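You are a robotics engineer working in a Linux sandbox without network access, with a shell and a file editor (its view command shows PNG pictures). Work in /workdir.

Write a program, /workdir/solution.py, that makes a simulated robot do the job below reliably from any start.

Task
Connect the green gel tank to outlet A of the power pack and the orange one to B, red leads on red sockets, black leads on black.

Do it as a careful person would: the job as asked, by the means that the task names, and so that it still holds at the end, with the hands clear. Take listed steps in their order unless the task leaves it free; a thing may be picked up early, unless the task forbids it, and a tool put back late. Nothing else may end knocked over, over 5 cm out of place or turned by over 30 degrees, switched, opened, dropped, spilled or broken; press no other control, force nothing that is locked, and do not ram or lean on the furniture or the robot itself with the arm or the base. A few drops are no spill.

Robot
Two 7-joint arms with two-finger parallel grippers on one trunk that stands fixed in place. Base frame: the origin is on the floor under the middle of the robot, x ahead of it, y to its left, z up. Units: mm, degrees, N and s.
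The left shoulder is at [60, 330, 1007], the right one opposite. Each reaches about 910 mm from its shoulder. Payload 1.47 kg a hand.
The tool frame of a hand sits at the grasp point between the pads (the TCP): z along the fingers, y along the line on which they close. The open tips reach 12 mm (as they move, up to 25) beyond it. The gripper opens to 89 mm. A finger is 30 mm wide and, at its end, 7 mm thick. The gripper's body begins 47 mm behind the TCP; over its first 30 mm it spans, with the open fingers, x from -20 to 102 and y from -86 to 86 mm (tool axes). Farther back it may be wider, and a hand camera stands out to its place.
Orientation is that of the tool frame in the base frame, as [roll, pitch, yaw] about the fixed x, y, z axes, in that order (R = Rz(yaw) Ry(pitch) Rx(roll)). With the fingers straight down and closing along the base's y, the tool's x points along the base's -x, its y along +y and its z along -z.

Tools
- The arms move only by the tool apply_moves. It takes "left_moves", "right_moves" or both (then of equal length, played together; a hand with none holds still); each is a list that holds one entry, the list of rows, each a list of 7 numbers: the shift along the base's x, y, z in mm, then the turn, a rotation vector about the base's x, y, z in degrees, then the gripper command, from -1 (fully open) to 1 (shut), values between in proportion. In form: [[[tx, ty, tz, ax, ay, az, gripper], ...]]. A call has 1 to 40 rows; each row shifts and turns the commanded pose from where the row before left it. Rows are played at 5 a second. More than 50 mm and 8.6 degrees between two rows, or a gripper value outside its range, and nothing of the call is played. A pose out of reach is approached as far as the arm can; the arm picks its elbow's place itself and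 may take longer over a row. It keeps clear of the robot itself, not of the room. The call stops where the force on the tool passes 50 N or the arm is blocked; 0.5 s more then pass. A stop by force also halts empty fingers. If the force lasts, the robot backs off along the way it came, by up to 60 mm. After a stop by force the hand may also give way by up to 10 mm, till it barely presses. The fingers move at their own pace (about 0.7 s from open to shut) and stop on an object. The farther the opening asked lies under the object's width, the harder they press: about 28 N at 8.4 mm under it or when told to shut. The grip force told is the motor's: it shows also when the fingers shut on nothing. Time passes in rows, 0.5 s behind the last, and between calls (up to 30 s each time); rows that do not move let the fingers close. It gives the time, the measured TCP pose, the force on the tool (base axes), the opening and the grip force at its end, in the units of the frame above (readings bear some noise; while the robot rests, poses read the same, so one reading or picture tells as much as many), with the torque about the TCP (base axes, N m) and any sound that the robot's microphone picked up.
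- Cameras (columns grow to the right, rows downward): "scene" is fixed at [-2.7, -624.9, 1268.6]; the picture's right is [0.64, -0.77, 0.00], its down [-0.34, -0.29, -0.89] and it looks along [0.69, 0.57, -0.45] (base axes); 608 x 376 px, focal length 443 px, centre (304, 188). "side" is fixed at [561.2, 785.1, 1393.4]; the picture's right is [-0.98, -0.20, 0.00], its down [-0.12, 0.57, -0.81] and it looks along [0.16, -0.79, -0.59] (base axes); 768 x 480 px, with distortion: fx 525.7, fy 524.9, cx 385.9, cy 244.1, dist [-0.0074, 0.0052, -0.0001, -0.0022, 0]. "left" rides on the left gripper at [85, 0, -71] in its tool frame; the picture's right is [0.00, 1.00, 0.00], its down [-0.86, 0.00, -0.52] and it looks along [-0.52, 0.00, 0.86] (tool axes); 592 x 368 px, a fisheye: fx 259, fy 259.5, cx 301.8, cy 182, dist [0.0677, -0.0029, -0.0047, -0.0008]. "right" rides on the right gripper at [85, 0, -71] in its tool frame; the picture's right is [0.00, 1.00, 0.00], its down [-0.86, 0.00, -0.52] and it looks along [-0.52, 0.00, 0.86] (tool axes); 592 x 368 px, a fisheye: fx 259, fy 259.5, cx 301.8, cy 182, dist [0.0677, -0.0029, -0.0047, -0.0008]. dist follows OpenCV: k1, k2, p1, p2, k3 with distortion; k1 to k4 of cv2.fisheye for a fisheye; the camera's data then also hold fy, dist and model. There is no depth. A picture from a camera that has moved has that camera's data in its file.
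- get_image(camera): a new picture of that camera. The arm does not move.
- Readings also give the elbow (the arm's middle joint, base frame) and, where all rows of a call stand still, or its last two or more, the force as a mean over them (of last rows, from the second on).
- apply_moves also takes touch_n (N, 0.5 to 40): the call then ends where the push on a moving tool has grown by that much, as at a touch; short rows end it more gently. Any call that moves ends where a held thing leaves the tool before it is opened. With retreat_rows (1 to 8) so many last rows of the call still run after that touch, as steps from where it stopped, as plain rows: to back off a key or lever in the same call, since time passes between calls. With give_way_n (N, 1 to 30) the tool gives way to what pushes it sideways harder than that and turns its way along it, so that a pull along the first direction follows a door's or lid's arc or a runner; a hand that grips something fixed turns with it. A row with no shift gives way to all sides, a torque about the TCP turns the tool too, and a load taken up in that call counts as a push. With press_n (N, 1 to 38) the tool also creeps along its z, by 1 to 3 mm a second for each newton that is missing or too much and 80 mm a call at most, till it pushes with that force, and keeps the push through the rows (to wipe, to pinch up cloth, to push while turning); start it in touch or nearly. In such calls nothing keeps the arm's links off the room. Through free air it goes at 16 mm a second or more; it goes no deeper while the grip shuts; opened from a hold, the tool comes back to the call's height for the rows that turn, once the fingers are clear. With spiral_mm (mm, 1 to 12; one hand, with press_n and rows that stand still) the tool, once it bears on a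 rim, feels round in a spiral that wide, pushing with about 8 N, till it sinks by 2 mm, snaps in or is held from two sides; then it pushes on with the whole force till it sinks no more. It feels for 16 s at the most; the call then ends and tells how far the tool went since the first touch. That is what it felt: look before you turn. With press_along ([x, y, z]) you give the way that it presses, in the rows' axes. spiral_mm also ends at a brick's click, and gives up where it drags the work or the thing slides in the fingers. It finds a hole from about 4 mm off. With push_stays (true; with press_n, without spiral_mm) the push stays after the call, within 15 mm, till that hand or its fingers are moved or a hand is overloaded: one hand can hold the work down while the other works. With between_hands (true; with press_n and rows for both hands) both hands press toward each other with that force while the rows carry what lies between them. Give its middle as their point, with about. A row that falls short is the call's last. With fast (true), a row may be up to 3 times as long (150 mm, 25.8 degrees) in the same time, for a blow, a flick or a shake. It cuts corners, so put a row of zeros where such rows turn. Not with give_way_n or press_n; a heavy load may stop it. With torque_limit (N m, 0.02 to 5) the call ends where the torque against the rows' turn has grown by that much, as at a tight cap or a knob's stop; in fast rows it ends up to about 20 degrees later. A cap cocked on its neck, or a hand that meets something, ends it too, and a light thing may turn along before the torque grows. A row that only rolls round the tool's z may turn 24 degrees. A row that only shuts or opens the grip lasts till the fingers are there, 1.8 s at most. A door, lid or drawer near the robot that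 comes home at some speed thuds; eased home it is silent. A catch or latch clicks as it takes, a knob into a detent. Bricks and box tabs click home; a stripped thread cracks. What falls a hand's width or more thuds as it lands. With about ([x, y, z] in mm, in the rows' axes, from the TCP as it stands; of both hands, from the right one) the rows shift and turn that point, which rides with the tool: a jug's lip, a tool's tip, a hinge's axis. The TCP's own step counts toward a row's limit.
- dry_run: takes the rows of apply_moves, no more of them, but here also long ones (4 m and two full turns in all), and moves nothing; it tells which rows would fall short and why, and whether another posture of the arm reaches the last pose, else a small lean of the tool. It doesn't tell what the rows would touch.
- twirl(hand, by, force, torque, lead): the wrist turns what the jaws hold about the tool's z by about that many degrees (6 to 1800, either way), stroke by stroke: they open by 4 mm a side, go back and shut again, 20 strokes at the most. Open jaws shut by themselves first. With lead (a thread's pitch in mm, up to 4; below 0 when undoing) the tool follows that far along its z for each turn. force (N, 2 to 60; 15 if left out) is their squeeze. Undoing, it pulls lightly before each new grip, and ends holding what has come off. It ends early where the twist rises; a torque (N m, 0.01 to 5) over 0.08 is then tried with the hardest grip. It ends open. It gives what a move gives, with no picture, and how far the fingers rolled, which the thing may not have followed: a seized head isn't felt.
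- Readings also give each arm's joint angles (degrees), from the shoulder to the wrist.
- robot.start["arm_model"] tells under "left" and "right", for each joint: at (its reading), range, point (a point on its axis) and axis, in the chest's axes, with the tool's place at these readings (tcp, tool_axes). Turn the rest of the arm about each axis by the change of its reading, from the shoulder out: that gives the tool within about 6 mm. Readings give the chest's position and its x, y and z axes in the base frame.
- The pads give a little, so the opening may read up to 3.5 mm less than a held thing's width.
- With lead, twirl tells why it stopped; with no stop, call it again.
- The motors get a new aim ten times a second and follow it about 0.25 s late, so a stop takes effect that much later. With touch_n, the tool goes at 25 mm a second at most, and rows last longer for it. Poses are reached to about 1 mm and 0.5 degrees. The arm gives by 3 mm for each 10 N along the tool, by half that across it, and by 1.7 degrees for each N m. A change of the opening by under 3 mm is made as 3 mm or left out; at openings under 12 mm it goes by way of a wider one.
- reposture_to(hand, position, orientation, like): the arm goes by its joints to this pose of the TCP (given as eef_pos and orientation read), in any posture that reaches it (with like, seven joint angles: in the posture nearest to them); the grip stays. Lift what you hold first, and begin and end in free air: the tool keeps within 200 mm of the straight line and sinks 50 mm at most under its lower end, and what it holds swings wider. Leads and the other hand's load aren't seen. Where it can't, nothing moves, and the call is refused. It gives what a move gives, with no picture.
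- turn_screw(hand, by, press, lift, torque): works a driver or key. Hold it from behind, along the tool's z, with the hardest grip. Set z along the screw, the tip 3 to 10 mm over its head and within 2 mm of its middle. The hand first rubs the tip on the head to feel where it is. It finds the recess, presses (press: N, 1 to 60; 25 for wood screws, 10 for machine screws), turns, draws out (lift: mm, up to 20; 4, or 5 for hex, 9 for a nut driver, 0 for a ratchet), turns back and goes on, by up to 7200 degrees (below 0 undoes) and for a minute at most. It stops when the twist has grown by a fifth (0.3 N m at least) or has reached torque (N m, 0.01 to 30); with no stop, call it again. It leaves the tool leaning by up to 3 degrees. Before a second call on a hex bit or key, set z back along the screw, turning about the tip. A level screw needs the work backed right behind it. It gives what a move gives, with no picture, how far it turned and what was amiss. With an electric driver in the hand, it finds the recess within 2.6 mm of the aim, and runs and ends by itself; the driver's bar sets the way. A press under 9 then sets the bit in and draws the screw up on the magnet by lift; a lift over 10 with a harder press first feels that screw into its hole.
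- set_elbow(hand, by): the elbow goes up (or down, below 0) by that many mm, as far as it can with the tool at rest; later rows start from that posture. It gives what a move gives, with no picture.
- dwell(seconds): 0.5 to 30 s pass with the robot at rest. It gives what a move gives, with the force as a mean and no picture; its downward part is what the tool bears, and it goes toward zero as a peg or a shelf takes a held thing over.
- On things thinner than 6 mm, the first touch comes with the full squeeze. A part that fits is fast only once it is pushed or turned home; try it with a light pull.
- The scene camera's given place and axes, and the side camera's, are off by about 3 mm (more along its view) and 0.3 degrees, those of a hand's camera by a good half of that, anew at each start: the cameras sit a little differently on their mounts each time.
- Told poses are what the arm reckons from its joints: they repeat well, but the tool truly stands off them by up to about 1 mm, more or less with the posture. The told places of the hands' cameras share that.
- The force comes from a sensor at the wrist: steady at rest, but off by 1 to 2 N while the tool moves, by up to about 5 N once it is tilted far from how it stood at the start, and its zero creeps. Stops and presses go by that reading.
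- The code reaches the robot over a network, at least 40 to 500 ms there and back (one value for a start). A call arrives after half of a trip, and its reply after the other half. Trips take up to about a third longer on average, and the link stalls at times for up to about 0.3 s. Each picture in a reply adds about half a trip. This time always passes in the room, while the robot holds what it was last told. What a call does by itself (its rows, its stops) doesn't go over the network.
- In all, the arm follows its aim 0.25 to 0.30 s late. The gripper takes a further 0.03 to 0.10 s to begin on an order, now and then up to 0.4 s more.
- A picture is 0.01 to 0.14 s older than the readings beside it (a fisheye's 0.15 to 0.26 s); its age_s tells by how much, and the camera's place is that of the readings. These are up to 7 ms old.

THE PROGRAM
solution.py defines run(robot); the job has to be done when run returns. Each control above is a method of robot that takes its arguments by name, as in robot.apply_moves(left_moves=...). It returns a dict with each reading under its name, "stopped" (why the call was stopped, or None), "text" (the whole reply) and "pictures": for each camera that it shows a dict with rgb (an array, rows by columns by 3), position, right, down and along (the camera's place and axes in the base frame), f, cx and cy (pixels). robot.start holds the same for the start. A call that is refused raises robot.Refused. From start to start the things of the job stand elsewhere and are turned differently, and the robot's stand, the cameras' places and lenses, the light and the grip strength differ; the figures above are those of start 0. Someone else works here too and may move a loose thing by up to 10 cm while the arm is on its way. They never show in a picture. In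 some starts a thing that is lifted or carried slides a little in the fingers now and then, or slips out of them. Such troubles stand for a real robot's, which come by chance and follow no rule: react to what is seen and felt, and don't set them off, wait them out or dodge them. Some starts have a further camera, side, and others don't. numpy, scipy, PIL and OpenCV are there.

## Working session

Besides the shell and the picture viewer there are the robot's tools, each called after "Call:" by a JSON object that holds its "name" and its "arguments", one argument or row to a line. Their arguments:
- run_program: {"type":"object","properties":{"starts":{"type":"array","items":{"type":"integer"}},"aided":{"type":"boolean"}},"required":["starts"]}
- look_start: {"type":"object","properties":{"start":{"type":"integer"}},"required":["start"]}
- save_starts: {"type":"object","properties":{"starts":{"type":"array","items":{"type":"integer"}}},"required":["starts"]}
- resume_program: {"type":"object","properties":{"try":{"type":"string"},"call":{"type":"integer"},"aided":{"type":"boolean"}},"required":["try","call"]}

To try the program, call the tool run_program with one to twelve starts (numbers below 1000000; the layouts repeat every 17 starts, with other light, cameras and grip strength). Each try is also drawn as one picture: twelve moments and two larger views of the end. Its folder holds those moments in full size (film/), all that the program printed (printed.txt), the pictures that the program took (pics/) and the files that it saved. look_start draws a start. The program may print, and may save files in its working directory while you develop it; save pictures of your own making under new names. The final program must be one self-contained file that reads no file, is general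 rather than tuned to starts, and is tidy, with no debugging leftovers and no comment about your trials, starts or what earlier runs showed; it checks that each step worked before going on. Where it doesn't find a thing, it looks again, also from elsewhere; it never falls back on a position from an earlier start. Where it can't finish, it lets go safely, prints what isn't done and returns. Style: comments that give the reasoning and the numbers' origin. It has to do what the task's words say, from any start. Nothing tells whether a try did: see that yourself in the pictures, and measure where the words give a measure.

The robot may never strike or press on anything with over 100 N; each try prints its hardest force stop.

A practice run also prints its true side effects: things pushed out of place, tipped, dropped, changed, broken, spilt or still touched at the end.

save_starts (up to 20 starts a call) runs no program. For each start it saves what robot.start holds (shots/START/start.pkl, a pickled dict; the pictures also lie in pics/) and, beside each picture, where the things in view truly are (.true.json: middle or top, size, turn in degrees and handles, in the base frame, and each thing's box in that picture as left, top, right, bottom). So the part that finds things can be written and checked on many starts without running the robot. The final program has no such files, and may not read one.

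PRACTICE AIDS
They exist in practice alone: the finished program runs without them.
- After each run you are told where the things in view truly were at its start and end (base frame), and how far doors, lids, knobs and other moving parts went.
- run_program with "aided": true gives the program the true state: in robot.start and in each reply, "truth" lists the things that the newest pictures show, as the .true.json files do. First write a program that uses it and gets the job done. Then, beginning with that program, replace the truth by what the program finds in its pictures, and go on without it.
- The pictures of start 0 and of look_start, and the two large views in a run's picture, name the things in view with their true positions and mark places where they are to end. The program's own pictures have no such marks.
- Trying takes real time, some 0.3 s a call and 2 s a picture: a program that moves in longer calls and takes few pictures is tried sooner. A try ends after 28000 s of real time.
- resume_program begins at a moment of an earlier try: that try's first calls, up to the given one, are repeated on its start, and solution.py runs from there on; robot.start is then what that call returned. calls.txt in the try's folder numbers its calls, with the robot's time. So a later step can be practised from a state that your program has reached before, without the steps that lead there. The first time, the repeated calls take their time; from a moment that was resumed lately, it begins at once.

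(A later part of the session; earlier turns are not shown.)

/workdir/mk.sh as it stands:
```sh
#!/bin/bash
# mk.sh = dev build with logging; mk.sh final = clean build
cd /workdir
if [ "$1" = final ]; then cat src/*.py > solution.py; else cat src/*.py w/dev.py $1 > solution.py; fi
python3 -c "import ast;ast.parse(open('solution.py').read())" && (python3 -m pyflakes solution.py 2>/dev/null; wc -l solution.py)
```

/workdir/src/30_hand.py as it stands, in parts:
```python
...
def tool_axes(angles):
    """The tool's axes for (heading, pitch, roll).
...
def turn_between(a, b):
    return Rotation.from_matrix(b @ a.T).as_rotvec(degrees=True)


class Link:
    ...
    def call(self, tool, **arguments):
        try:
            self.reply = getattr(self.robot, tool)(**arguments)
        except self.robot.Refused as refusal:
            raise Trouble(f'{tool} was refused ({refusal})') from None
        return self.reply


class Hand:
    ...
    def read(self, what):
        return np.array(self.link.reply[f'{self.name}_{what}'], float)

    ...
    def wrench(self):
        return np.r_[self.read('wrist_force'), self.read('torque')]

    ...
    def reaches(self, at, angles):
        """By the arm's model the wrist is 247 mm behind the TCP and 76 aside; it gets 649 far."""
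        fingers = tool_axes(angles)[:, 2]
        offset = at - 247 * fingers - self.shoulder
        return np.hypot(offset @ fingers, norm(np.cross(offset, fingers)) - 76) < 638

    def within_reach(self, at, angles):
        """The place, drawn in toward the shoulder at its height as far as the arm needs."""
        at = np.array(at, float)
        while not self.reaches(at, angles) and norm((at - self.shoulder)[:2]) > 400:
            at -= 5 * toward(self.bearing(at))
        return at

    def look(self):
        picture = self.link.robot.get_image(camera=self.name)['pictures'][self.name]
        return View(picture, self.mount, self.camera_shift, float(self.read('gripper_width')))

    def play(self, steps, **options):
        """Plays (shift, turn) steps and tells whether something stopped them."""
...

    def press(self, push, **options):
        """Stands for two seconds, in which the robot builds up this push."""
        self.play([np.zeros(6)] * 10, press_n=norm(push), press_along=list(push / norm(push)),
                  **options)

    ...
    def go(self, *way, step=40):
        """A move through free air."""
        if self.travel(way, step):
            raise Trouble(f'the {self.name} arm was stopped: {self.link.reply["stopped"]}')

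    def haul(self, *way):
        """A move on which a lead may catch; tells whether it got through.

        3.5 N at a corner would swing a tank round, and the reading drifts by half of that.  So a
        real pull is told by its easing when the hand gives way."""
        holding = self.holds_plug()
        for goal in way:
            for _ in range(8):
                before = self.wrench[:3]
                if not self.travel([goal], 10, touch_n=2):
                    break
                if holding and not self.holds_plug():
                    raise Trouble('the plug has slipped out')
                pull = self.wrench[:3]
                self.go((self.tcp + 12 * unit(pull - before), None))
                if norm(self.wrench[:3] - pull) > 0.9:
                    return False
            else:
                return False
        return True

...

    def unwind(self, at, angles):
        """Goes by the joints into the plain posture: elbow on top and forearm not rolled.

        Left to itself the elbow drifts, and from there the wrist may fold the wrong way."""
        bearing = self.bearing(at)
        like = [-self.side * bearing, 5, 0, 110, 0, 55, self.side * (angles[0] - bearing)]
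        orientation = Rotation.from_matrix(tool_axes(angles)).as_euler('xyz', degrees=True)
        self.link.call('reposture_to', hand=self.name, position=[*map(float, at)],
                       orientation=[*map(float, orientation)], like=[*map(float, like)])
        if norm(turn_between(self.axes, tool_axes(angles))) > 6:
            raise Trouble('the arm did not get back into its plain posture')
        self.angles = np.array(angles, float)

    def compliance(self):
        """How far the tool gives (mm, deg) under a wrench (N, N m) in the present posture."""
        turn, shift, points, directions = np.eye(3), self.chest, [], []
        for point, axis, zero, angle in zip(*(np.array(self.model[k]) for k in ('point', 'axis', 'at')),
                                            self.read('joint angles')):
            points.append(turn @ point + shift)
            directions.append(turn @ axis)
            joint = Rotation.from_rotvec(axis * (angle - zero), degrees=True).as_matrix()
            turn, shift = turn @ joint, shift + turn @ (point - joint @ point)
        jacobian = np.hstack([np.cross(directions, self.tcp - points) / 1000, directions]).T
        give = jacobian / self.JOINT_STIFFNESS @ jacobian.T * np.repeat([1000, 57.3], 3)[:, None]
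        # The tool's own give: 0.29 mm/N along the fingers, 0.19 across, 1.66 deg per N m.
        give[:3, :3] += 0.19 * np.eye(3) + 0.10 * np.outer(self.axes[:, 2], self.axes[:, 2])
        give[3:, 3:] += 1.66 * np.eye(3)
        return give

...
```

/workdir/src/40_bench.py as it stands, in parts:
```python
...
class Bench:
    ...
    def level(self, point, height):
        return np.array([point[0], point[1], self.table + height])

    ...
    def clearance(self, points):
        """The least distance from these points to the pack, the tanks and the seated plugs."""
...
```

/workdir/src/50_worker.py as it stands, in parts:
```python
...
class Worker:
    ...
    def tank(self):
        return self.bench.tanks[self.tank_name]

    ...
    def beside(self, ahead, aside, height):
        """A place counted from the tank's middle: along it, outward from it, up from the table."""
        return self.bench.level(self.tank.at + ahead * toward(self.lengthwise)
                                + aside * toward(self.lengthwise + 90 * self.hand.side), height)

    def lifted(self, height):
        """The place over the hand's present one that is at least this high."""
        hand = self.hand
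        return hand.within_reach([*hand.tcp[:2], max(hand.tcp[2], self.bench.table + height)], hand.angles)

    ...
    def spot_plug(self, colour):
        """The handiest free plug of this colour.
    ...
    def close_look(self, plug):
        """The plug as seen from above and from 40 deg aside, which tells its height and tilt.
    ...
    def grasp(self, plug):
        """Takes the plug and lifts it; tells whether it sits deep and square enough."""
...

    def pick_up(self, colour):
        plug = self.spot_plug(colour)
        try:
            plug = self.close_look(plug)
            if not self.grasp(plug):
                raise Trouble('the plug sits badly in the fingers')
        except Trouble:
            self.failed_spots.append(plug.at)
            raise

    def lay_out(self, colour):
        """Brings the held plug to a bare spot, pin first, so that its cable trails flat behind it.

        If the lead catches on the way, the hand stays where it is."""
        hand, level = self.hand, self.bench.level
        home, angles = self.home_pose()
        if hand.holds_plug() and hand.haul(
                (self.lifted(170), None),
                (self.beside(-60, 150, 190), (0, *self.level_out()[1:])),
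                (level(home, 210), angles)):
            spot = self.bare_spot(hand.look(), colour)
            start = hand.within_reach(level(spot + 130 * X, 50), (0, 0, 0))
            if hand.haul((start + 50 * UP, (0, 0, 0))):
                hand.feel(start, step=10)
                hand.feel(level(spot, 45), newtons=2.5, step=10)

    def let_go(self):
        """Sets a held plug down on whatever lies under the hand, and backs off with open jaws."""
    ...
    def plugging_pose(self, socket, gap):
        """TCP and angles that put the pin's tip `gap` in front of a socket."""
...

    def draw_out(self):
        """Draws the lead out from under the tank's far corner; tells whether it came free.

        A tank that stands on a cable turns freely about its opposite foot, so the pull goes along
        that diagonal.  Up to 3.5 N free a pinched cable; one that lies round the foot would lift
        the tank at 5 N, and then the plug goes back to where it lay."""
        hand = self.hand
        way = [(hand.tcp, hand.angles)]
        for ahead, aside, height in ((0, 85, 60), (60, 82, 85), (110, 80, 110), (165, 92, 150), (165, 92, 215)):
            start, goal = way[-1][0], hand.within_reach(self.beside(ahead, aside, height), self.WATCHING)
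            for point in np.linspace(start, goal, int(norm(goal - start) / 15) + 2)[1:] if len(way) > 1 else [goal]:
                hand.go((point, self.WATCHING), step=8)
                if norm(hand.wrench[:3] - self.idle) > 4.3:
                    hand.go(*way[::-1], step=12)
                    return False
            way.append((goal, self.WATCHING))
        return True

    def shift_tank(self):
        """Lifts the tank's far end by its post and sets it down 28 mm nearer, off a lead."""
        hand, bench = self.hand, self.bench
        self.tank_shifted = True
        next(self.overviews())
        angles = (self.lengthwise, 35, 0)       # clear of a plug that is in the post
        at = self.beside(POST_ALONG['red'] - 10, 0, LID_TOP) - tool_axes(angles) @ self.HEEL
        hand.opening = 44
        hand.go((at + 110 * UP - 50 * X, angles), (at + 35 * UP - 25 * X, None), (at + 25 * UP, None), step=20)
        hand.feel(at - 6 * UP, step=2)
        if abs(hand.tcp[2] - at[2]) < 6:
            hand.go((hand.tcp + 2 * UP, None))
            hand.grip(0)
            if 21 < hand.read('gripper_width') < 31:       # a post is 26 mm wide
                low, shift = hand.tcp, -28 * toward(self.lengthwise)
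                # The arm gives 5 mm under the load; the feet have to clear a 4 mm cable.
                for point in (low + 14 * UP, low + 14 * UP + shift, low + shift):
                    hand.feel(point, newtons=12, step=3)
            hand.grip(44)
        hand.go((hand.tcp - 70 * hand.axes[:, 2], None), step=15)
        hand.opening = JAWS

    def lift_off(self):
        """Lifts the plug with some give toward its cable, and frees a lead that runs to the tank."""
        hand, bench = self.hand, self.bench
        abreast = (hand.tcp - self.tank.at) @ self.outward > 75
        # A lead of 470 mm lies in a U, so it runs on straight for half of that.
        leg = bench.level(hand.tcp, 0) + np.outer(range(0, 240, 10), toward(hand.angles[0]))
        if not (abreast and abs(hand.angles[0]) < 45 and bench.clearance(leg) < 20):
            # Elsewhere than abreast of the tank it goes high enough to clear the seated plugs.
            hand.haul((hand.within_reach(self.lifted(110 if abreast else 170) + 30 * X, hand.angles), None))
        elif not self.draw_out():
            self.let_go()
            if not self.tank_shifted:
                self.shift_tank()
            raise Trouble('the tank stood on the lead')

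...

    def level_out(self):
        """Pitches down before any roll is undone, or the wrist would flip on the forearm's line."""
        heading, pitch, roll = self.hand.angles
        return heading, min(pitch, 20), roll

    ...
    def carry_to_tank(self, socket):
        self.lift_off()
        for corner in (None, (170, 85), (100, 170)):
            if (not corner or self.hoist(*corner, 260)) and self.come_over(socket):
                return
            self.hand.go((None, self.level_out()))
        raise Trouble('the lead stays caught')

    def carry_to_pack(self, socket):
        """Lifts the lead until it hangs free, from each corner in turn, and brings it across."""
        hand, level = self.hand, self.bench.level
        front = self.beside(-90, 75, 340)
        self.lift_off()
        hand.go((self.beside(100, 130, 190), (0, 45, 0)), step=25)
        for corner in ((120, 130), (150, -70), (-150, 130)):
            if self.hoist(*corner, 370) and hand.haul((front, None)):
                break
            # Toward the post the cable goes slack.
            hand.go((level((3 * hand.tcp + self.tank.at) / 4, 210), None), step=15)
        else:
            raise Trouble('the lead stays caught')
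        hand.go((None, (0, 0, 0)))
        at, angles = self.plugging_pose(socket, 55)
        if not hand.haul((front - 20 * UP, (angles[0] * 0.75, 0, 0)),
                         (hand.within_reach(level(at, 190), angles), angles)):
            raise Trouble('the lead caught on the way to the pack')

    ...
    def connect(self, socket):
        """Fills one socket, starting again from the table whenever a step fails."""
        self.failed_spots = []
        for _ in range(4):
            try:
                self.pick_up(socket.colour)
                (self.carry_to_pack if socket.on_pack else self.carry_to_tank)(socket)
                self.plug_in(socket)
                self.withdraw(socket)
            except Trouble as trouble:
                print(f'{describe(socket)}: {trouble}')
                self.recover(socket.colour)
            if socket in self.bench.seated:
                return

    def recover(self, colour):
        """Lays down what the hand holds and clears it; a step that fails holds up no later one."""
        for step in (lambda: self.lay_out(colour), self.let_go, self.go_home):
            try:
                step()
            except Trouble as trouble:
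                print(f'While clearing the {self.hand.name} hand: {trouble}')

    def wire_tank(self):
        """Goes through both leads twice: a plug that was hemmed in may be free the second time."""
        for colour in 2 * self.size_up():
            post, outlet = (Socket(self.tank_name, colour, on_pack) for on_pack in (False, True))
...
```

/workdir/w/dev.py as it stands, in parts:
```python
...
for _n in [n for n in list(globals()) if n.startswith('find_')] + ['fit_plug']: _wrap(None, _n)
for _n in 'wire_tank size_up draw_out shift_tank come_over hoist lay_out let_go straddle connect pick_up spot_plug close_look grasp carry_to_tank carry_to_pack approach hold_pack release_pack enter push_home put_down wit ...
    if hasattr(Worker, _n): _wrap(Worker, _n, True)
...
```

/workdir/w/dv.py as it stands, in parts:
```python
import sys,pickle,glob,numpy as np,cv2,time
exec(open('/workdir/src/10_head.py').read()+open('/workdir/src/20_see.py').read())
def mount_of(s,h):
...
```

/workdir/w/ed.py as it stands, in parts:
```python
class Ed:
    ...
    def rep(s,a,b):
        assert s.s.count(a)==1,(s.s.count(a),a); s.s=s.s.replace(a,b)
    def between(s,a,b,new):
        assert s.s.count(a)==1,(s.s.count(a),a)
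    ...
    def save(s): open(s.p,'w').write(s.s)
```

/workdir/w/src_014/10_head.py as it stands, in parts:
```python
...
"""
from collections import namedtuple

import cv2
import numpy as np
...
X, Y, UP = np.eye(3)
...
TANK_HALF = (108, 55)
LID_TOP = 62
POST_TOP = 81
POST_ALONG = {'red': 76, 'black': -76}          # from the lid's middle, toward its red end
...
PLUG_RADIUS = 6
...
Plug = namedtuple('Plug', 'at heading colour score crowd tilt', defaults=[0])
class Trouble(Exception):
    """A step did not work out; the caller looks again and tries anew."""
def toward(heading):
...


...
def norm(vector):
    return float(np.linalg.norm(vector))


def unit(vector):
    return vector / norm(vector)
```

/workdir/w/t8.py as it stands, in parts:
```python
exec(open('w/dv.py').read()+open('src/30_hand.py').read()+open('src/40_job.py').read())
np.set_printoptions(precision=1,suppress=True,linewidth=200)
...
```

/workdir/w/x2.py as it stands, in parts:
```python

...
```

```bash
cd /workdir && cat w/ed.py && python3 - <<'E'
import sys; sys.path.insert(0,'w')
from ed import Ed
e=Ed('30_hand.py')
e.rep('''    def look(self):''','''    def reaching(self, at):
        """The pose at a place, or as near as it gets, pitched no more than it takes to reach it.

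        Pitch adds up to 140 mm of reach; nearer in it would lay the tool on the forearm's line."""
        pitch = next((pitch for pitch in range(0, 45, 5) if self.reaches(at, (0, pitch, 0))), 45)
        return self.within_reach(at, (0, pitch, 0)), (0, pitch, 0)

    def look(self):''')
e.rep('''    def press(self, push, **options):''','''    def steady_force(self):
        """The force as a mean over a second at rest; a single reading is 0.4 N off."""
        self.play([np.zeros(6)] * 5)
        return self.read('mean force')

    def press(self, push, **options):''')
e.rep('''                pull = self.wrench[:3]
                self.go((self.tcp + 12 * unit(pull - before), None))
                if norm(self.wrench[:3] - pull) > 0.9:
''','''                pull = self.steady_force()
                self.go((self.tcp + 12 * unit(pull - before), None))
                if norm(self.steady_force() - pull) > 0.8:
''')
e.between('    def unwind(self, at, angles):','    def compliance(self):','''    def reposture(self, at, angles):
        """Goes by the joints toward the plain posture: elbow on top and forearm not rolled."""
        bearing = self.bearing(at)
        like = [-self.side * bearing, 5, 0, 110, 0, 70 - angles[1], self.side * (angles[0] - bearing)]
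        orientation = Rotation.from_matrix(tool_axes(angles)).as_euler('xyz', degrees=True)
        self.link.call('reposture_to', hand=self.name, position=[*map(float, at)],
                       orientation=[*map(float, orientation)], like=[*map(float, like)])
        if norm(turn_between(self.axes, tool_axes(angles))) > 6:
            raise Trouble('the arm did not get back into its plain posture')
        self.angles = np.array(angles, float)

    def unwind(self, at, angles):
        """Gets to a pose in the plain posture: left to itself, the elbow drifts.

        A wrist that has folded the wrong way can only be turned back with the tool on the
        forearm's line, which is at a pitch of about 60 deg."""
        try:
            self.reposture(at, angles)
        except Trouble:
            with suppress(Trouble):
                self.go((at, (0, 60, 0)))
            self.reposture(at, (0, 60, 0))
            self.go((at, angles))
            self.reposture(at, angles)

''')
e.save()
e=Ed('10_head.py')
e.rep('from collections import namedtuple\n','from collections import namedtuple\nfrom contextlib import suppress\n')
e.rep('''LID_TOP = 62
''','''TANK_FOOT = (96, 43)                            # from its middle, along it and across
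LID_TOP = 62
''')
e.save()
e=Ed('50_worker.py')
e.between('    def pick_up(self, colour):','    def lay_out(self, colour):','''    def pick_up(self, plug):
        try:
            plug = self.close_look(plug)
            if not self.grasp(plug):
                raise Trouble('the plug sits badly in the fingers')
        except Trouble:
            self.failed_spots.append(plug.at)
            raise

''')
e.rep('self.pick_up(socket.colour)','self.pick_up(self.spot_plug(socket.colour))\n                self.lift_off(socket.colour)')
e.between('    def draw_out(self):','    def shift_tank(self):','''    def draw_out(self):
        """Draws the lead out from under the tank's far corner; tells whether it came free.

        A tank that stands on a cable turns freely about its opposite foot, so the pull goes along
        that diagonal.  Up to 3.5 N free a pinched cable; one that lies round the foot would lift
        the tank at 5 N."""
        hand = self.hand
        way = [hand.within_reach(self.beside(*place), self.WATCHING) for place in
               ((0, 85, 60), (60, 82, 85), (110, 80, 110), (165, 92, 150), (165, 92, 215))]
        hand.go((way[0], self.WATCHING), step=8)
        for start, goal in zip(way, way[1:]):
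            for point in np.linspace(start, goal, int(norm(goal - start) / 15) + 2)[1:]:
                hand.go((point, None), step=8)
                if norm(hand.wrench[:3] - self.idle) > 4.3:
                    return False
        return True

    def unhook(self, colour):
        """Frees a lead that is taut round the tank's far foot, and takes its plug up again.

        Laid down straight outward, the cable bends round the foot's near side, so that the foot
        can step out of the bend toward the robot."""
        hand, foot = self.hand, self.beside(*TANK_FOOT, 0)
        heading = self.lengthwise - 75 * hand.side
        spot = self.bench.level(foot - min(norm(hand.tcp - foot), 190) * toward(heading), 55)
        hand.go((self.beside(90, 100, 80), None), step=12)
        hand.haul((hand.within_reach(spot, (heading, 0, 0)), (heading, 0, 0)))
        plug = Plug(self.bench.level(hand.tcp, PLUG_RADIUS), hand.angles[0], colour, 1, 0)
        self.let_go()
        self.shift_tank()
        self.pick_up(plug)

''')
e.rep('''        """Lifts the tank's far end by its post and sets it down 28 mm nearer, off a lead."""''','''        """Lifts the tank's far end by its post and sets it down 30 mm nearer."""''')
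e.rep("angles = (self.lengthwise, 35, 0) ","angles = (self.lengthwise, 28, 0) ")
e.rep("-28 * toward(self.lengthwise)","-30 * toward(self.lengthwise)")
e.rep("for point in (low + 14 * UP, low + 14 * UP + shift, low + shift):","for point in (low + 16 * UP, low + 16 * UP + shift, low + shift):")
e.between('    def lift_off(self):','    def level_out(self):','''    def lift_off(self, colour):
        """Lifts the plug with some give toward its cable, and frees a lead that runs to the tank."""
        hand, bench = self.hand, self.bench
        abreast = (hand.tcp - self.tank.at) @ self.outward > 75
        # A lead of 470 mm lies in a U, so it runs on straight for half of that.
        leg = bench.level(hand.tcp, 0) + np.outer(range(0, 240, 10), toward(hand.angles[0]))
        if abreast and abs(hand.angles[0]) < 45 and bench.clearance(leg) < 20:
            if self.draw_out():
                return
            if self.tank_shifted:       # a second shift would leave it too far from its place
                hand.go((self.beside(90, 100, 80), None), step=12)
                return
            self.unhook(colour)
        # Elsewhere than abreast of the tank it goes high enough to clear the seated plugs.
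        hand.haul((hand.within_reach(self.lifted(110 if abreast else 170) + 30 * X, hand.angles), None))

    def hoist(self, ahead, aside, top):
        """Lifts the lead from beyond a corner of the tank; tells whether it came up freely.

        A lead that lies round a corner catches under the lid's rim when pulled any other way."""
        return self.hand.haul(*(self.hand.reaching(self.beside(ahead, aside, height)) for height in (200, top)))

''')
e.rep('''        self.lift_off()
        for corner in (None''','''        for corner in (None''')
e.between("        self.lift_off()\n        hand.go((self.beside(100, 130, 190)","        at, angles = self.plugging_pose(socket, 55)",'''        hand.go(hand.reaching(self.beside(100, 130, 190)), step=25)
        for corner in 2 * ((120, 130), (150, -70), (30, -120), (-150, 130)):
            if self.hoist(*corner, 370) and hand.haul((front, (0, 0, 0))):
                break
            # Toward the post the cable goes slack.
            hand.go((level((3 * hand.tcp + self.tank.at) / 4, 210), None), step=15)
        else:
            raise Trouble('the lead stays caught')
''')
e.rep('''        """Lays down what the hand holds and clears it; a step that fails holds up no later one."""
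        for step in (lambda: self.lay_out(colour), self.let_go, self.go_home):
            try:
                step()
            except Trouble as trouble:
                print(f'While clearing the {self.hand.name} hand: {trouble}')
''','''        """Lays down what the hand holds and clears it; a step that fails holds up no later one."""
        for _ in range(2):
            for step in (lambda: self.lay_out(colour), self.let_go, self.go_home):
                try:
                    step()
                except Trouble as trouble:
                    print(f'While clearing the {self.hand.name} hand: {trouble}')
            if self.hand.opening:
                return
''')
e.save()
E
sed -i 's/draw_out shift_tank/draw_out unhook lift_off shift_tank/' w/dev.py && ./mk.sh w/x2.py
```

```text
class Ed:
    def __init__(s,n): s.p='/workdir/src/'+n; s.s=open(s.p).read()
    def rep(s,a,b):
        assert s.s.count(a)==1,(s.s.count(a),a); s.s=s.s.replace(a,b)
    def between(s,a,b,new):
        assert s.s.count(a)==1,(s.s.count(a),a)
        i=s.s.index(a); j=s.s.index(b,i) if b else len(s.s); s.s=s.s[:i]+new+s.s[j:]
    def save(s): open(s.p,'w').write(s.s)
1529 solution.py
```

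```bash
cd /workdir && ./mk.sh && rm -rf w/src_017 && cp -r src w/src_017 && python3 -c "print([51000+l for l in (15,8,13,14,16,3,5,6,7,11,9,10)], 51000%17)"
```

```text
1513 solution.py
[51015, 51008, 51013, 51014, 51016, 51003, 51005, 51006, 51007, 51011, 51009, 51010] 0
```

Call:
{"name": "run_program", "arguments": {
  "starts": [51015,51008,51013,51014,51016,51003,51005,51006,51007,51011,51009,51010],
  "aided": true
}}

```text
start 51015: the program ran to its end; ended at 1247 s after 517 calls; force stops 0; side effects: none; picture: runs/017_start51015/film.png
truly, at the start (base frame, mm): red lead middle [795.0, 270.0, 742.0]; red banana plug middle [640.0, 264.0, 746.0], turned -96.0 degrees; red banana plug middle [645.0, 309.0, 746.0], turned -96.0 degrees; black lead middle [732.0, 367.0, 742.0]; black banana plug middle [577.0, 378.0, 746.0], turned -103.0 degrees; black banana plug middle [587.0, 422.0, 746.0], turned -103.0 degrees; black lead middle [705.0, -266.0, 742.0]; black banana plug middle [556.0, -308.0, 746.0], turned -66.0 degrees; black banana plug middle [574.0, -349.0, 746.0], turned -66.0 degrees; red lead middle [801.0, -358.0, 742.0]; red banana plug middle [652.0, -397.0, 746.0], turned -67.0 degrees; red banana plug middle [669.0, -439.0, 746.0], turned -67.0 degrees; electrophoresis tank middle [650.0, 148.0, 780.0], turned -179.0 degrees
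truly, at the end (base frame, mm): red lead middle [579.0, 126.0, 817.0]; red banana plug middle [575.0, 147.0, 834.0], turned -145.0 degrees; red banana plug middle [632.0, 0.0, 780.0], turned 91.0 degrees; black lead middle [618.0, 145.0, 819.0]; black banana plug middle [630.0, 42.0, 780.0], turned 91.0 degrees; black banana plug middle [725.0, 149.0, 834.0], turned -146.0 degrees; black lead middle [770.0, -237.0, 782.0]; black banana plug middle [816.0, -231.0, 750.0], turned -127.0 degrees; black banana plug middle [733.0, -195.0, 835.0], turned -38.0 degrees; red lead middle [640.0, -144.0, 791.0]; red banana plug middle [632.0, -94.0, 780.0], turned 91.0 degrees; red banana plug middle [584.0, -216.0, 835.0], turned -35.0 degrees; electrophoresis tank middle [659.0, -205.0, 781.0], turned -172.0 degrees; electrophoresis tank middle [650.0, 148.0, 780.0], turned -179.0 degrees; gel power pack middle [720.0, -25.0, 787.0], turned -89.0 degrees
truly, parts that move: tip box lid turns from 0 (shut) to 110 (open) degrees: -0 at the start, -0 to -0 on the way, -0 at the end
black socket of the orange tank: the lead stays caught
black socket of outlet B: the plug is not where it was seen
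black socket of outlet B: the plug is not where it was seen
black socket of outlet B: the plug is not where it was seen
black socket of outlet B: the plug is not where it was seen
black socket of outlet B: the plug is not where it was seen
black socket of outlet B: the plug is not where it was seen
black socket of outlet B: the plug is not where it was seen
black socket of outlet B: the plug is not where it was seen
Not done: black socket of outlet B.

start 51008: the program ran to its end; ended at 1104 s after 480 calls; force stops 0; side effects: none; picture: runs/017_start51008/film.png
truly, at the start (base frame, mm): red lead middle [719.0, 261.0, 742.0]; red banana plug middle [565.0, 272.0, 746.0], turned -102.0 degrees; red banana plug middle [575.0, 316.0, 746.0], turned -102.0 degrees; black lead middle [754.0, 325.0, 742.0]; black banana plug middle [606.0, 367.0, 746.0], turned -114.0 degrees; black banana plug middle [624.0, 408.0, 746.0], turned -114.0 degrees; black lead middle [766.0, -288.0, 743.0]; black banana plug middle [613.0, -307.0, 746.0], turned -74.0 degrees; black banana plug middle [625.0, -351.0, 746.0], turned -74.0 degrees; red lead middle [719.0, -368.0, 742.0]; red banana plug middle [569.0, -405.0, 746.0], turned -68.0 degrees; red banana plug middle [586.0, -447.0, 746.0], turned -68.0 degrees; electrophoresis tank middle [643.0, 170.0, 781.0], turned -175.0 degrees; electrophoresis tank middle [659.0, -206.0, 781.0], turned 175.0 degrees; gel power pack middle [725.0, -20.0, 787.0], turned -90.0 degrees
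truly, at the end (base frame, mm): red lead middle [620.0, 86.0, 788.0]; red banana plug middle [637.0, 6.0, 780.0], turned -90.0 degrees; red banana plug middle [569.0, 163.0, 835.0], turned -143.0 degrees; black lead middle [613.0, 174.0, 812.0]; black banana plug middle [719.0, 174.0, 834.0], turned -143.0 degrees; black banana plug middle [636.0, 48.0, 780.0], turned -90.0 degrees; black lead middle [649.0, -131.0, 783.0]; black banana plug middle [734.0, -212.0, 835.0], turned -50.0 degrees; black banana plug middle [637.0, -46.0, 780.0], turned 90.0 degrees; red lead middle [521.0, -167.0, 796.0]; red banana plug middle [637.0, -88.0, 780.0], turned -90.0 degrees; red banana plug middle [584.0, -199.0, 835.0], turned -36.0 degrees; electrophoresis tank middle [644.0, 169.0, 780.0], turned -176.0 degrees; electrophoresis tank middle [659.0, -206.0, 780.0], turned 175.0 degrees; gel power pack middle [725.0, -20.0, 787.0], turned -90.0 degrees
truly, parts that move: tip box lid turns from 0 (shut) to 110 (open) degrees: -0 at the start, -0 to -0 on the way, -0 at the end
All eight plugs are in.

start 51013: the program ran to its end; ended at 967 s after 450 calls; force stops 0; side effects: none; picture: runs/017_start51013/film.png
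truly, at the start (base frame, mm): red lead middle [711.0, 244.0, 742.0]; red banana plug middle [557.0, 256.0, 746.0], turned -103.0 degrees; red banana plug middle [567.0, 300.0, 746.0], turned -103.0 degrees; black lead middle [789.0, 344.0, 742.0]; black banana plug middle [645.0, 402.0, 746.0], turned -120.0 degrees; black banana plug middle [668.0, 441.0, 746.0], turned -120.0 degrees; black lead middle [815.0, -332.0, 742.0]; black banana plug middle [662.0, -314.0, 746.0], turned -88.0 degrees; black banana plug middle [663.0, -359.0, 746.0], turned -88.0 degrees; red lead middle [719.0, -398.0, 742.0]; red banana plug middle [569.0, -358.0, 746.0], turned -96.0 degrees; red banana plug middle [564.0, -403.0, 746.0], turned -96.0 degrees; electrophoresis tank middle [681.0, -202.0, 780.0], turned -174.0 degrees; electrophoresis tank middle [640.0, 163.0, 781.0], turned -178.0 degrees; gel power pack middle [728.0, -21.0, 787.0], turned -91.0 degrees
truly, at the end (base frame, mm): red lead middle [563.0, 87.0, 791.0]; red banana plug middle [567.0, 160.0, 835.0], turned -136.0 degrees; red banana plug middle [640.0, 7.0, 780.0], turned 89.0 degrees; black lead middle [620.0, 157.0, 815.0]; black banana plug middle [640.0, 49.0, 780.0], turned 89.0 degrees; black banana plug middle [717.0, 161.0, 835.0], turned -150.0 degrees; black lead middle [670.0, -164.0, 811.0]; black banana plug middle [755.0, -193.0, 834.0], turned -33.0 degrees; black banana plug middle [640.0, -45.0, 780.0], turned 89.0 degrees; red lead middle [597.0, -215.0, 786.0]; red banana plug middle [606.0, -210.0, 834.0], turned -34.0 degrees; red banana plug middle [639.0, -87.0, 780.0], turned 89.0 degrees; electrophoresis tank middle [642.0, 161.0, 780.0], turned -180.0 degrees; electrophoresis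 tank middle [681.0, -202.0, 780.0], turned -174.0 degrees; gel power pack middle [728.0, -21.0, 787.0], turned -91.0 degrees
All eight plugs are in.

start 51014: the program ran to its end; ended at 1074 s after 483 calls; force stops 0; side effects: none; picture: runs/017_start51014/film.png
truly, at the start (base frame, mm): red lead middle [769.0, 236.0, 742.0]; red banana plug middle [616.0, 261.0, 746.0], turned -108.0 degrees; red banana plug middle [630.0, 304.0, 746.0], turned -108.0 degrees; black lead middle [757.0, 469.0, 742.0]; black banana plug middle [629.0, 382.0, 746.0], turned -64.0 degrees; black banana plug middle [609.0, 422.0, 746.0], turned -64.0 degrees; black lead middle [803.0, -320.0, 745.0]; black banana plug middle [643.0, -310.0, 746.0], turned -96.0 degrees; black banana plug middle [660.0, -346.0, 746.0], turned -86.0 degrees; red lead middle [767.0, -363.0, 743.0]; red banana plug middle [622.0, -409.0, 746.0], turned -75.0 degrees; red banana plug middle [636.0, -449.0, 746.0], turned -65.0 degrees; electrophoresis tank middle [659.0, 161.0, 781.0], turned -178.0 degrees; foam box middle [595.0, -812.0, 892.0], turned -176.0 degrees; chilled aluminium block middle [595.0, -812.0, 880.0], turned -176.0 degrees; gel power pack middle [725.0, -13.0, 787.0], turned -91.0 degrees
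truly, at the end (base frame, mm): red lead middle [587.0, 97.0, 797.0]; red banana plug middle [584.0, 159.0, 835.0], turned -125.0 degrees; red banana plug middle [637.0, 14.0, 780.0], turned 89.0 degrees; black lead middle [633.0, 165.0, 812.0]; black banana plug middle [638.0, 56.0, 780.0], turned 90.0 degrees; black banana plug middle [735.0, 161.0, 835.0], turned -147.0 degrees; black lead middle [709.0, -146.0, 799.0]; black banana plug middle [760.0, -185.0, 834.0], turned -16.0 degrees; black banana plug middle [637.0, -38.0, 780.0], turned 89.0 degrees; red lead middle [661.0, -155.0, 812.0]; red banana plug middle [635.0, -80.0, 780.0], turned -89.0 degrees; red banana plug middle [611.0, -200.0, 835.0], turned 32.0 degrees; electrophoresis tank middle [660.0, 160.0, 780.0], turned -179.0 degrees; electrophoresis tank middle [686.0, -192.0, 780.0], turned -174.0 degrees; gel power pack middle [725.0, -13.0, 787.0], turned -91.0 degrees
truly, parts that move: tip box lid turns from 0 (shut) to 110 (open) degrees: -0 at the start, -0 to -0 on the way, -0 at the end; tip box lid turns from 0 (shut) to 110 (open) degrees: -0 at the start, -0 to -0 on the way, -0 at the end; tip box lid turns from 0 (shut) to 110 (open) degrees: -0 at the start, -0 to -0 on the way, -0 at the end
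red socket of outlet B: the pin is not seen between the fingers
All eight plugs are in.

start 51016: the program ran to its end; ended at 1076 s after 460 calls; force stops 0; side effects: none; picture: runs/017_start51016/film.png
truly, at the start (base frame, mm): red lead middle [749.0, 405.0, 742.0]; red banana plug middle [625.0, 312.0, 746.0], turned -63.0 degrees; red banana plug middle [604.0, 353.0, 746.0], turned -63.0 degrees; black lead middle [804.0, 400.0, 744.0]; black banana plug middle [651.0, 463.0, 746.0], turned -120.0 degrees; black banana plug middle [699.0, 498.0, 746.0], turned -114.0 degrees; black lead middle [779.0, -225.0, 742.0]; black banana plug middle [627.0, -253.0, 746.0], turned -71.0 degrees; black banana plug middle [642.0, -296.0, 746.0], turned -71.0 degrees; red lead middle [743.0, -401.0, 742.0]; red banana plug middle [593.0, -365.0, 746.0], turned -95.0 degrees; red banana plug middle [589.0, -410.0, 746.0], turned -95.0 degrees; electrophoresis tank middle [664.0, -156.0, 781.0], turned -179.0 degrees; electrophoresis tank middle [679.0, 203.0, 780.0], turned 180.0 degrees; gel power pack middle [711.0, 21.0, 787.0], turned -97.0 degrees
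truly, at the end (base frame, mm): red lead middle [585.0, 185.0, 809.0]; red banana plug middle [605.0, 204.0, 835.0], turned -145.0 degrees; red banana plug middle [627.0, 57.0, 780.0], turned 84.0 degrees; black lead middle [652.0, 225.0, 811.0]; black banana plug middle [755.0, 204.0, 834.0], turned -149.0 degrees; black banana plug middle [632.0, 99.0, 780.0], turned -97.0 degrees; black lead middle [665.0, -47.0, 816.0]; black banana plug middle [740.0, -152.0, 834.0], turned -53.0 degrees; black banana plug middle [621.0, 5.0, 780.0], turned 83.0 degrees; red lead middle [536.0, -132.0, 776.0]; red banana plug middle [615.0, -36.0, 780.0], turned 84.0 degrees; red banana plug middle [590.0, -158.0, 834.0], turned -31.0 degrees; electrophoresis tank middle [665.0, -155.0, 780.0], turned -178.0 degrees; electrophoresis tank middle [680.0, 204.0, 780.0], turned -180.0 degrees; gel power pack middle [711.0, 21.0, 787.0], turned -97.0 degrees
truly, parts that move: tip box lid turns from 0 (shut) to 110 (open) degrees: -0 at the start, -0 to -0 on the way, -0 at the end
All eight plugs are in.

start 51003: the program ran to its end; ended at 927 s after 441 calls; force stops 0; side effects: none; picture: runs/017_start51003/film.png
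truly, at the start (base frame, mm): red lead middle [803.0, 343.0, 742.0]; red banana plug middle [650.0, 323.0, 746.0], turned -91.0 degrees; red banana plug middle [651.0, 368.0, 746.0], turned -91.0 degrees; black lead middle [761.0, 421.0, 742.0]; black banana plug middle [606.0, 417.0, 746.0], turned -97.0 degrees; black banana plug middle [611.0, 462.0, 746.0], turned -97.0 degrees; black lead middle [796.0, -281.0, 742.0]; black banana plug middle [643.0, -257.0, 746.0], turned -91.0 degrees; black banana plug middle [642.0, -301.0, 746.0], turned -91.0 degrees; red lead middle [742.0, -363.0, 742.0]; red banana plug middle [588.0, -349.0, 746.0], turned -87.0 degrees; red banana plug middle [591.0, -394.0, 746.0], turned -87.0 degrees; electrophoresis tank middle [679.0, 215.0, 780.0], turned -177.0 degrees; electrophoresis tank middle [652.0, -147.0, 780.0], turned -179.0 degrees; gel power pack middle [721.0, 40.0, 787.0], turned -90.0 degrees
truly, at the end (base frame, mm): red lead middle [582.0, 199.0, 811.0]; red banana plug middle [604.0, 211.0, 835.0], turned -145.0 degrees; red banana plug middle [633.0, 65.0, 780.0], turned 91.0 degrees; black lead middle [647.0, 212.0, 813.0]; black banana plug middle [633.0, 107.0, 780.0], turned 90.0 degrees; black banana plug middle [754.0, 220.0, 834.0], turned -145.0 degrees; black lead middle [643.0, -112.0, 808.0]; black banana plug middle [727.0, -145.0, 834.0], turned -40.0 degrees; black banana plug middle [633.0, 13.0, 780.0], turned -89.0 degrees; red lead middle [527.0, -118.0, 779.0]; red banana plug middle [633.0, -29.0, 780.0], turned 92.0 degrees; red banana plug middle [577.0, -148.0, 834.0], turned -35.0 degrees; electrophoresis tank middle [652.0, -147.0, 780.0], turned -179.0 degrees; electrophoresis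 tank middle [679.0, 215.0, 780.0], turned -177.0 degrees; gel power pack middle [721.0, 40.0, 787.0], turned -90.0 degrees
truly, parts that move: tip box lid turns from 0 (shut) to 110 (open) degrees: -0 at the start, -0 to -0 on the way, -0 at the end
All eight plugs are in.

start 51005: the program ran to its end; ended at 945 s after 424 calls; force stops 0; side effects: none; picture: runs/017_start51005/film.png
truly, at the start (base frame, mm): red lead middle [709.0, 306.0, 742.0]; red banana plug middle [567.0, 258.0, 746.0], turned -70.0 degrees; red banana plug middle [552.0, 300.0, 746.0], turned -70.0 degrees; black lead middle [793.0, 403.0, 742.0]; black banana plug middle [651.0, 341.0, 746.0], turned -75.0 degrees; black banana plug middle [639.0, 385.0, 746.0], turned -75.0 degrees; black lead middle [815.0, -323.0, 742.0]; black banana plug middle [661.0, -329.0, 746.0], turned -79.0 degrees; black banana plug middle [669.0, -373.0, 746.0], turned -79.0 degrees; red lead middle [727.0, -418.0, 742.0]; red banana plug middle [572.0, -412.0, 746.0], turned -84.0 degrees; red banana plug middle [577.0, -457.0, 746.0], turned -84.0 degrees; electrophoresis tank middle [667.0, 163.0, 780.0], turned 179.0 degrees; electrophoresis tank middle [665.0, -205.0, 780.0], turned 180.0 degrees; gel power pack middle [725.0, -16.0, 787.0], turned -94.0 degrees
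truly, at the end (base frame, mm): red lead middle [595.0, 141.0, 812.0]; red banana plug middle [592.0, 164.0, 834.0], turned -133.0 degrees; red banana plug middle [638.0, 16.0, 780.0], turned 87.0 degrees; black lead middle [638.0, 166.0, 815.0]; black banana plug middle [641.0, 57.0, 780.0], turned 87.0 degrees; black banana plug middle [742.0, 162.0, 835.0], turned -144.0 degrees; black lead middle [652.0, -168.0, 808.0]; black banana plug middle [740.0, -205.0, 834.0], turned -37.0 degrees; black banana plug middle [635.0, -36.0, 780.0], turned -93.0 degrees; red lead middle [541.0, -174.0, 775.0]; red banana plug middle [632.0, -78.0, 780.0], turned 88.0 degrees; red banana plug middle [590.0, -206.0, 835.0], turned -36.0 degrees; electrophoresis tank middle [665.0, -206.0, 780.0], turned -180.0 degrees; electrophoresis tank middle [667.0, 163.0, 780.0], turned 179.0 degrees; gel power pack middle [725.0, -16.0, 787.0], turned -94.0 degrees
truly, parts that move: tip box lid turns from 0 (shut) to 110 (open) degrees: -0 at the start, -0 to -0 on the way, -0 at the end
All eight plugs are in.

start 51006: the program ran to its end; ended at 907 s after 425 calls; force stops 0; side effects: none; picture: runs/017_start51006/film.png
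truly, at the start (base frame, mm): red lead middle [703.0, 311.0, 742.0]; red banana plug middle [554.0, 269.0, 746.0], turned -83.0 degrees; red banana plug middle [548.0, 313.0, 746.0], turned -83.0 degrees; black lead middle [788.0, 391.0, 742.0]; black banana plug middle [634.0, 399.0, 746.0], turned -101.0 degrees; black banana plug middle [643.0, 443.0, 746.0], turned -101.0 degrees; black lead middle [796.0, -291.0, 744.0]; black banana plug middle [642.0, -280.0, 746.0], turned -87.0 degrees; black banana plug middle [646.0, -325.0, 746.0], turned -82.0 degrees; red lead middle [796.0, -349.0, 742.0]; red banana plug middle [644.0, -385.0, 746.0], turned -82.0 degrees; red banana plug middle [665.0, -423.0, 746.0], turned -70.0 degrees; electrophoresis tank middle [672.0, 156.0, 780.0], turned 175.0 degrees
truly, at the end (base frame, mm): red lead middle [594.0, 130.0, 818.0]; red banana plug middle [597.0, 162.0, 834.0], turned -144.0 degrees; red banana plug middle [642.0, -4.0, 780.0], turned 94.0 degrees; black lead middle [646.0, 140.0, 818.0]; black banana plug middle [640.0, 38.0, 780.0], turned 94.0 degrees; black banana plug middle [746.0, 150.0, 834.0], turned -144.0 degrees; black lead middle [662.0, -166.0, 811.0]; black banana plug middle [740.0, -195.0, 834.0], turned -64.0 degrees; black banana plug middle [645.0, -56.0, 780.0], turned 92.0 degrees; red lead middle [591.0, -211.0, 790.0]; red banana plug middle [646.0, -98.0, 780.0], turned 93.0 degrees; red banana plug middle [590.0, -197.0, 835.0], turned -37.0 degrees; electrophoresis tank middle [671.0, 156.0, 780.0], turned 175.0 degrees; electrophoresis tank middle [665.0, -196.0, 780.0], turned -179.0 degrees; gel power pack middle [731.0, -25.0, 787.0], turned -87.0 degrees
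truly, parts that move: tip box lid turns from 0 (shut) to 110 (open) degrees: -0 at the start, -0 to -0 on the way, -0 at the end
All eight plugs are in.

start 51007: the program ran to its end; ended at 1269 s after 534 calls; force stops 0; side effects: none; picture: runs/017_start51007/film.png
truly, at the start (base frame, mm): red lead middle [716.0, 362.0, 742.0]; red banana plug middle [561.0, 368.0, 746.0], turned -100.0 degrees; red banana plug middle [569.0, 412.0, 746.0], turned -100.0 degrees; black lead middle [752.0, 507.0, 742.0]; black banana plug middle [600.0, 475.0, 746.0], turned -86.0 degrees; black banana plug middle [597.0, 520.0, 746.0], turned -86.0 degrees; black lead middle [714.0, -197.0, 742.0]; black banana plug middle [560.0, -198.0, 746.0], turned -81.0 degrees; black banana plug middle [566.0, -242.0, 746.0], turned -81.0 degrees; red lead middle [794.0, -348.0, 742.0]; red banana plug middle [641.0, -324.0, 746.0], turned -90.0 degrees; red banana plug middle [641.0, -369.0, 746.0], turned -90.0 degrees
truly, at the end (base frame, mm): red lead middle [580.0, 230.0, 819.0]; red banana plug middle [571.0, 257.0, 835.0], turned -142.0 degrees; red banana plug middle [641.0, 99.0, 780.0], turned 89.0 degrees; black lead middle [622.0, 246.0, 821.0]; black banana plug middle [642.0, 141.0, 780.0], turned 89.0 degrees; black banana plug middle [721.0, 255.0, 834.0], turned -154.0 degrees; black lead middle [651.0, -57.0, 806.0]; black banana plug middle [639.0, 47.0, 780.0], turned 89.0 degrees; black banana plug middle [736.0, -101.0, 836.0], turned -73.0 degrees; red lead middle [574.0, -100.0, 804.0]; red banana plug middle [638.0, 5.0, 780.0], turned 89.0 degrees; red banana plug middle [586.0, -112.0, 834.0], turned -36.0 degrees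; electrophoresis tank middle [646.0, 256.0, 780.0], turned 179.0 degrees; electrophoresis tank middle [661.0, -107.0, 780.0], turned -176.0 degrees; gel power pack middle [728.0, 71.0, 787.0], turned -91.0 degrees
truly, parts that move: tip box lid turns from 0 (shut) to 110 (open) degrees: -0 at the start, -0 to -0 on the way, -0 at the end
black socket of the orange tank: the right arm was stopped: stopped in row 2 (right hand): the arm was blocked (forearm on something outside); the commanded pose is now the measured one
black socket of the orange tank: the right arm was stopped: stopped in row 4 (right hand): the arm was blocked (forearm on something outside); the commanded pose is now the measured one
While clearing the right hand: the right arm was stopped: stopped in row 3 (right hand): the arm was blocked (forearm on something outside); the commanded pose is now the measured one
red socket of the orange tank: the fingers shut on no plug
All eight plugs are in.

start 51011: the program ran to its end; ended at 1014 s after 468 calls; force stops 0; side effects: none; picture: runs/017_start51011/film.png
truly, at the start (base frame, mm): red lead middle [805.0, 341.0, 743.0]; red banana plug middle [668.0, 271.0, 746.0], turned -69.0 degrees; red banana plug middle [652.0, 314.0, 746.0], turned -74.0 degrees; black lead middle [798.0, 404.0, 742.0]; black banana plug middle [646.0, 376.0, 746.0], turned -82.0 degrees; black banana plug middle [645.0, 421.0, 746.0], turned -89.0 degrees; black lead middle [812.0, -270.0, 742.0]; black banana plug middle [667.0, -323.0, 746.0], turned -62.0 degrees; black banana plug middle [688.0, -363.0, 746.0], turned -62.0 degrees; red lead middle [755.0, -431.0, 742.0]; red banana plug middle [606.0, -388.0, 746.0], turned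 -98.0 degrees; red banana plug middle [600.0, -432.0, 746.0], turned -98.0 degrees; electrophoresis tank middle [654.0, -207.0, 780.0], turned 174.0 degrees; electrophoresis tank middle [682.0, 159.0, 780.0], turned 175.0 degrees; gel power pack middle [718.0, -24.0, 787.0], turned -93.0 degrees
truly, at the end (base frame, mm): red lead middle [591.0, 140.0, 808.0]; red banana plug middle [607.0, 165.0, 834.0], turned -123.0 degrees; red banana plug middle [631.0, 8.0, 780.0], turned 87.0 degrees; black lead middle [651.0, 160.0, 812.0]; black banana plug middle [634.0, 49.0, 780.0], turned 87.0 degrees; black banana plug middle [757.0, 153.0, 834.0], turned -143.0 degrees; black lead middle [649.0, -163.0, 806.0]; black banana plug middle [729.0, -215.0, 834.0], turned -37.0 degrees; black banana plug middle [629.0, -44.0, 780.0], turned 86.0 degrees; red lead middle [509.0, -174.0, 791.0]; red banana plug middle [626.0, -86.0, 780.0], turned -94.0 degrees; red banana plug middle [580.0, -198.0, 835.0], turned -33.0 degrees; electrophoresis tank middle [654.0, -207.0, 780.0], turned 174.0 degrees; electrophoresis tank middle [682.0, 159.0, 780.0], turned 175.0 degrees; gel power pack middle [718.0, -24.0, 787.0], turned -93.0 degrees
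truly, parts that move: tip box lid turns from 0 (shut) to 110 (open) degrees: -0 at the start, -0 to -0 on the way, -0 at the end
All eight plugs are in.

start 51009: the program ran to its end; ended at 1023 s after 486 calls; force stops 0; side effects: none; picture: runs/017_start51009/film.png
truly, at the start (base frame, mm): red lead middle [748.0, 257.0, 742.0]; red banana plug middle [594.0, 266.0, 746.0], turned -102.0 degrees; red banana plug middle [603.0, 310.0, 746.0], turned -102.0 degrees; black lead middle [726.0, 357.0, 742.0]; black banana plug middle [571.0, 350.0, 746.0], turned -96.0 degrees; black banana plug middle [575.0, 395.0, 746.0], turned -96.0 degrees; black lead middle [803.0, -301.0, 742.0]; black banana plug middle [649.0, -305.0, 746.0], turned -80.0 degrees; black banana plug middle [656.0, -349.0, 746.0], turned -80.0 degrees; red lead middle [710.0, -396.0, 742.0]; red banana plug middle [556.0, -362.0, 746.0], turned -86.0 degrees; red banana plug middle [560.0, -407.0, 746.0], turned -86.0 degrees; electrophoresis tank middle [682.0, -211.0, 780.0], turned 177.0 degrees; electrophoresis tank middle [666.0, 158.0, 780.0], turned -175.0 degrees
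truly, at the end (base frame, mm): red lead middle [578.0, 126.0, 809.0]; red banana plug middle [591.0, 152.0, 834.0], turned -137.0 degrees; red banana plug middle [643.0, -2.0, 780.0], turned 87.0 degrees; black lead middle [641.0, 160.0, 813.0]; black banana plug middle [645.0, 40.0, 780.0], turned 87.0 degrees; black banana plug middle [741.0, 165.0, 834.0], turned -139.0 degrees; black lead middle [669.0, -173.0, 808.0]; black banana plug middle [757.0, -214.0, 834.0], turned -50.0 degrees; black banana plug middle [640.0, -54.0, 780.0], turned 86.0 degrees; red lead middle [591.0, -216.0, 787.0]; red banana plug middle [607.0, -206.0, 834.0], turned -39.0 degrees; red banana plug middle [638.0, -96.0, 780.0], turned 87.0 degrees; electrophoresis tank middle [666.0, 158.0, 780.0], turned -175.0 degrees; electrophoresis tank middle [682.0, -210.0, 780.0], turned 177.0 degrees; gel power pack middle [730.0, -32.0, 787.0], turned -93.0 degrees
truly, parts that move: tip box lid turns from 0 (shut) to 110 (open) degrees: -0 at the start, -0 to -0 on the way, -0 at the end
All eight plugs are in.

start 51010: the program ran to its end; ended at 957 s after 408 calls; force stops 0; side effects: none; picture: runs/017_start51010/film.png
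truly, at the start (base frame, mm): red lead middle [806.0, 266.0, 742.0]; red banana plug middle [653.0, 251.0, 746.0], turned -93.0 degrees; red banana plug middle [655.0, 296.0, 746.0], turned -93.0 degrees; black lead middle [780.0, 408.0, 742.0]; black banana plug middle [629.0, 376.0, 746.0], turned -86.0 degrees; black banana plug middle [626.0, 421.0, 746.0], turned -86.0 degrees; black lead middle [814.0, -291.0, 742.0]; black banana plug middle [661.0, -316.0, 746.0], turned -73.0 degrees; black banana plug middle [674.0, -358.0, 746.0], turned -73.0 degrees; red lead middle [735.0, -462.0, 742.0]; red banana plug middle [596.0, -394.0, 746.0], turned -108.0 degrees; red banana plug middle [583.0, -437.0, 746.0], turned -108.0 degrees; electrophoresis tank middle [645.0, 154.0, 780.0], turned 180.0 degrees; electrophoresis tank middle [665.0, -205.0, 780.0], turned 180.0 degrees; gel power pack middle [713.0, -30.0, 787.0], turned -95.0 degrees
truly, at the end (base frame, mm): red lead middle [579.0, 131.0, 817.0]; red banana plug middle [570.0, 154.0, 834.0], turned -124.0 degrees; red banana plug middle [626.0, 4.0, 780.0], turned 86.0 degrees; black lead middle [616.0, 151.0, 823.0]; black banana plug middle [630.0, 46.0, 780.0], turned 85.0 degrees; black banana plug middle [720.0, 153.0, 834.0], turned -129.0 degrees; black lead middle [650.0, -170.0, 809.0]; black banana plug middle [740.0, -205.0, 834.0], turned -40.0 degrees; black banana plug middle [623.0, -48.0, 780.0], turned -94.0 degrees; red lead middle [530.0, -184.0, 783.0]; red banana plug middle [619.0, -90.0, 780.0], turned 85.0 degrees; red banana plug middle [590.0, -205.0, 834.0], turned -34.0 degrees; electrophoresis tank middle [645.0, 154.0, 780.0], turned 180.0 degrees; electrophoresis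 tank middle [665.0, -205.0, 780.0], turned 180.0 degrees; gel power pack middle [713.0, -29.0, 787.0], turned -95.0 degrees
All eight plugs are in.
```

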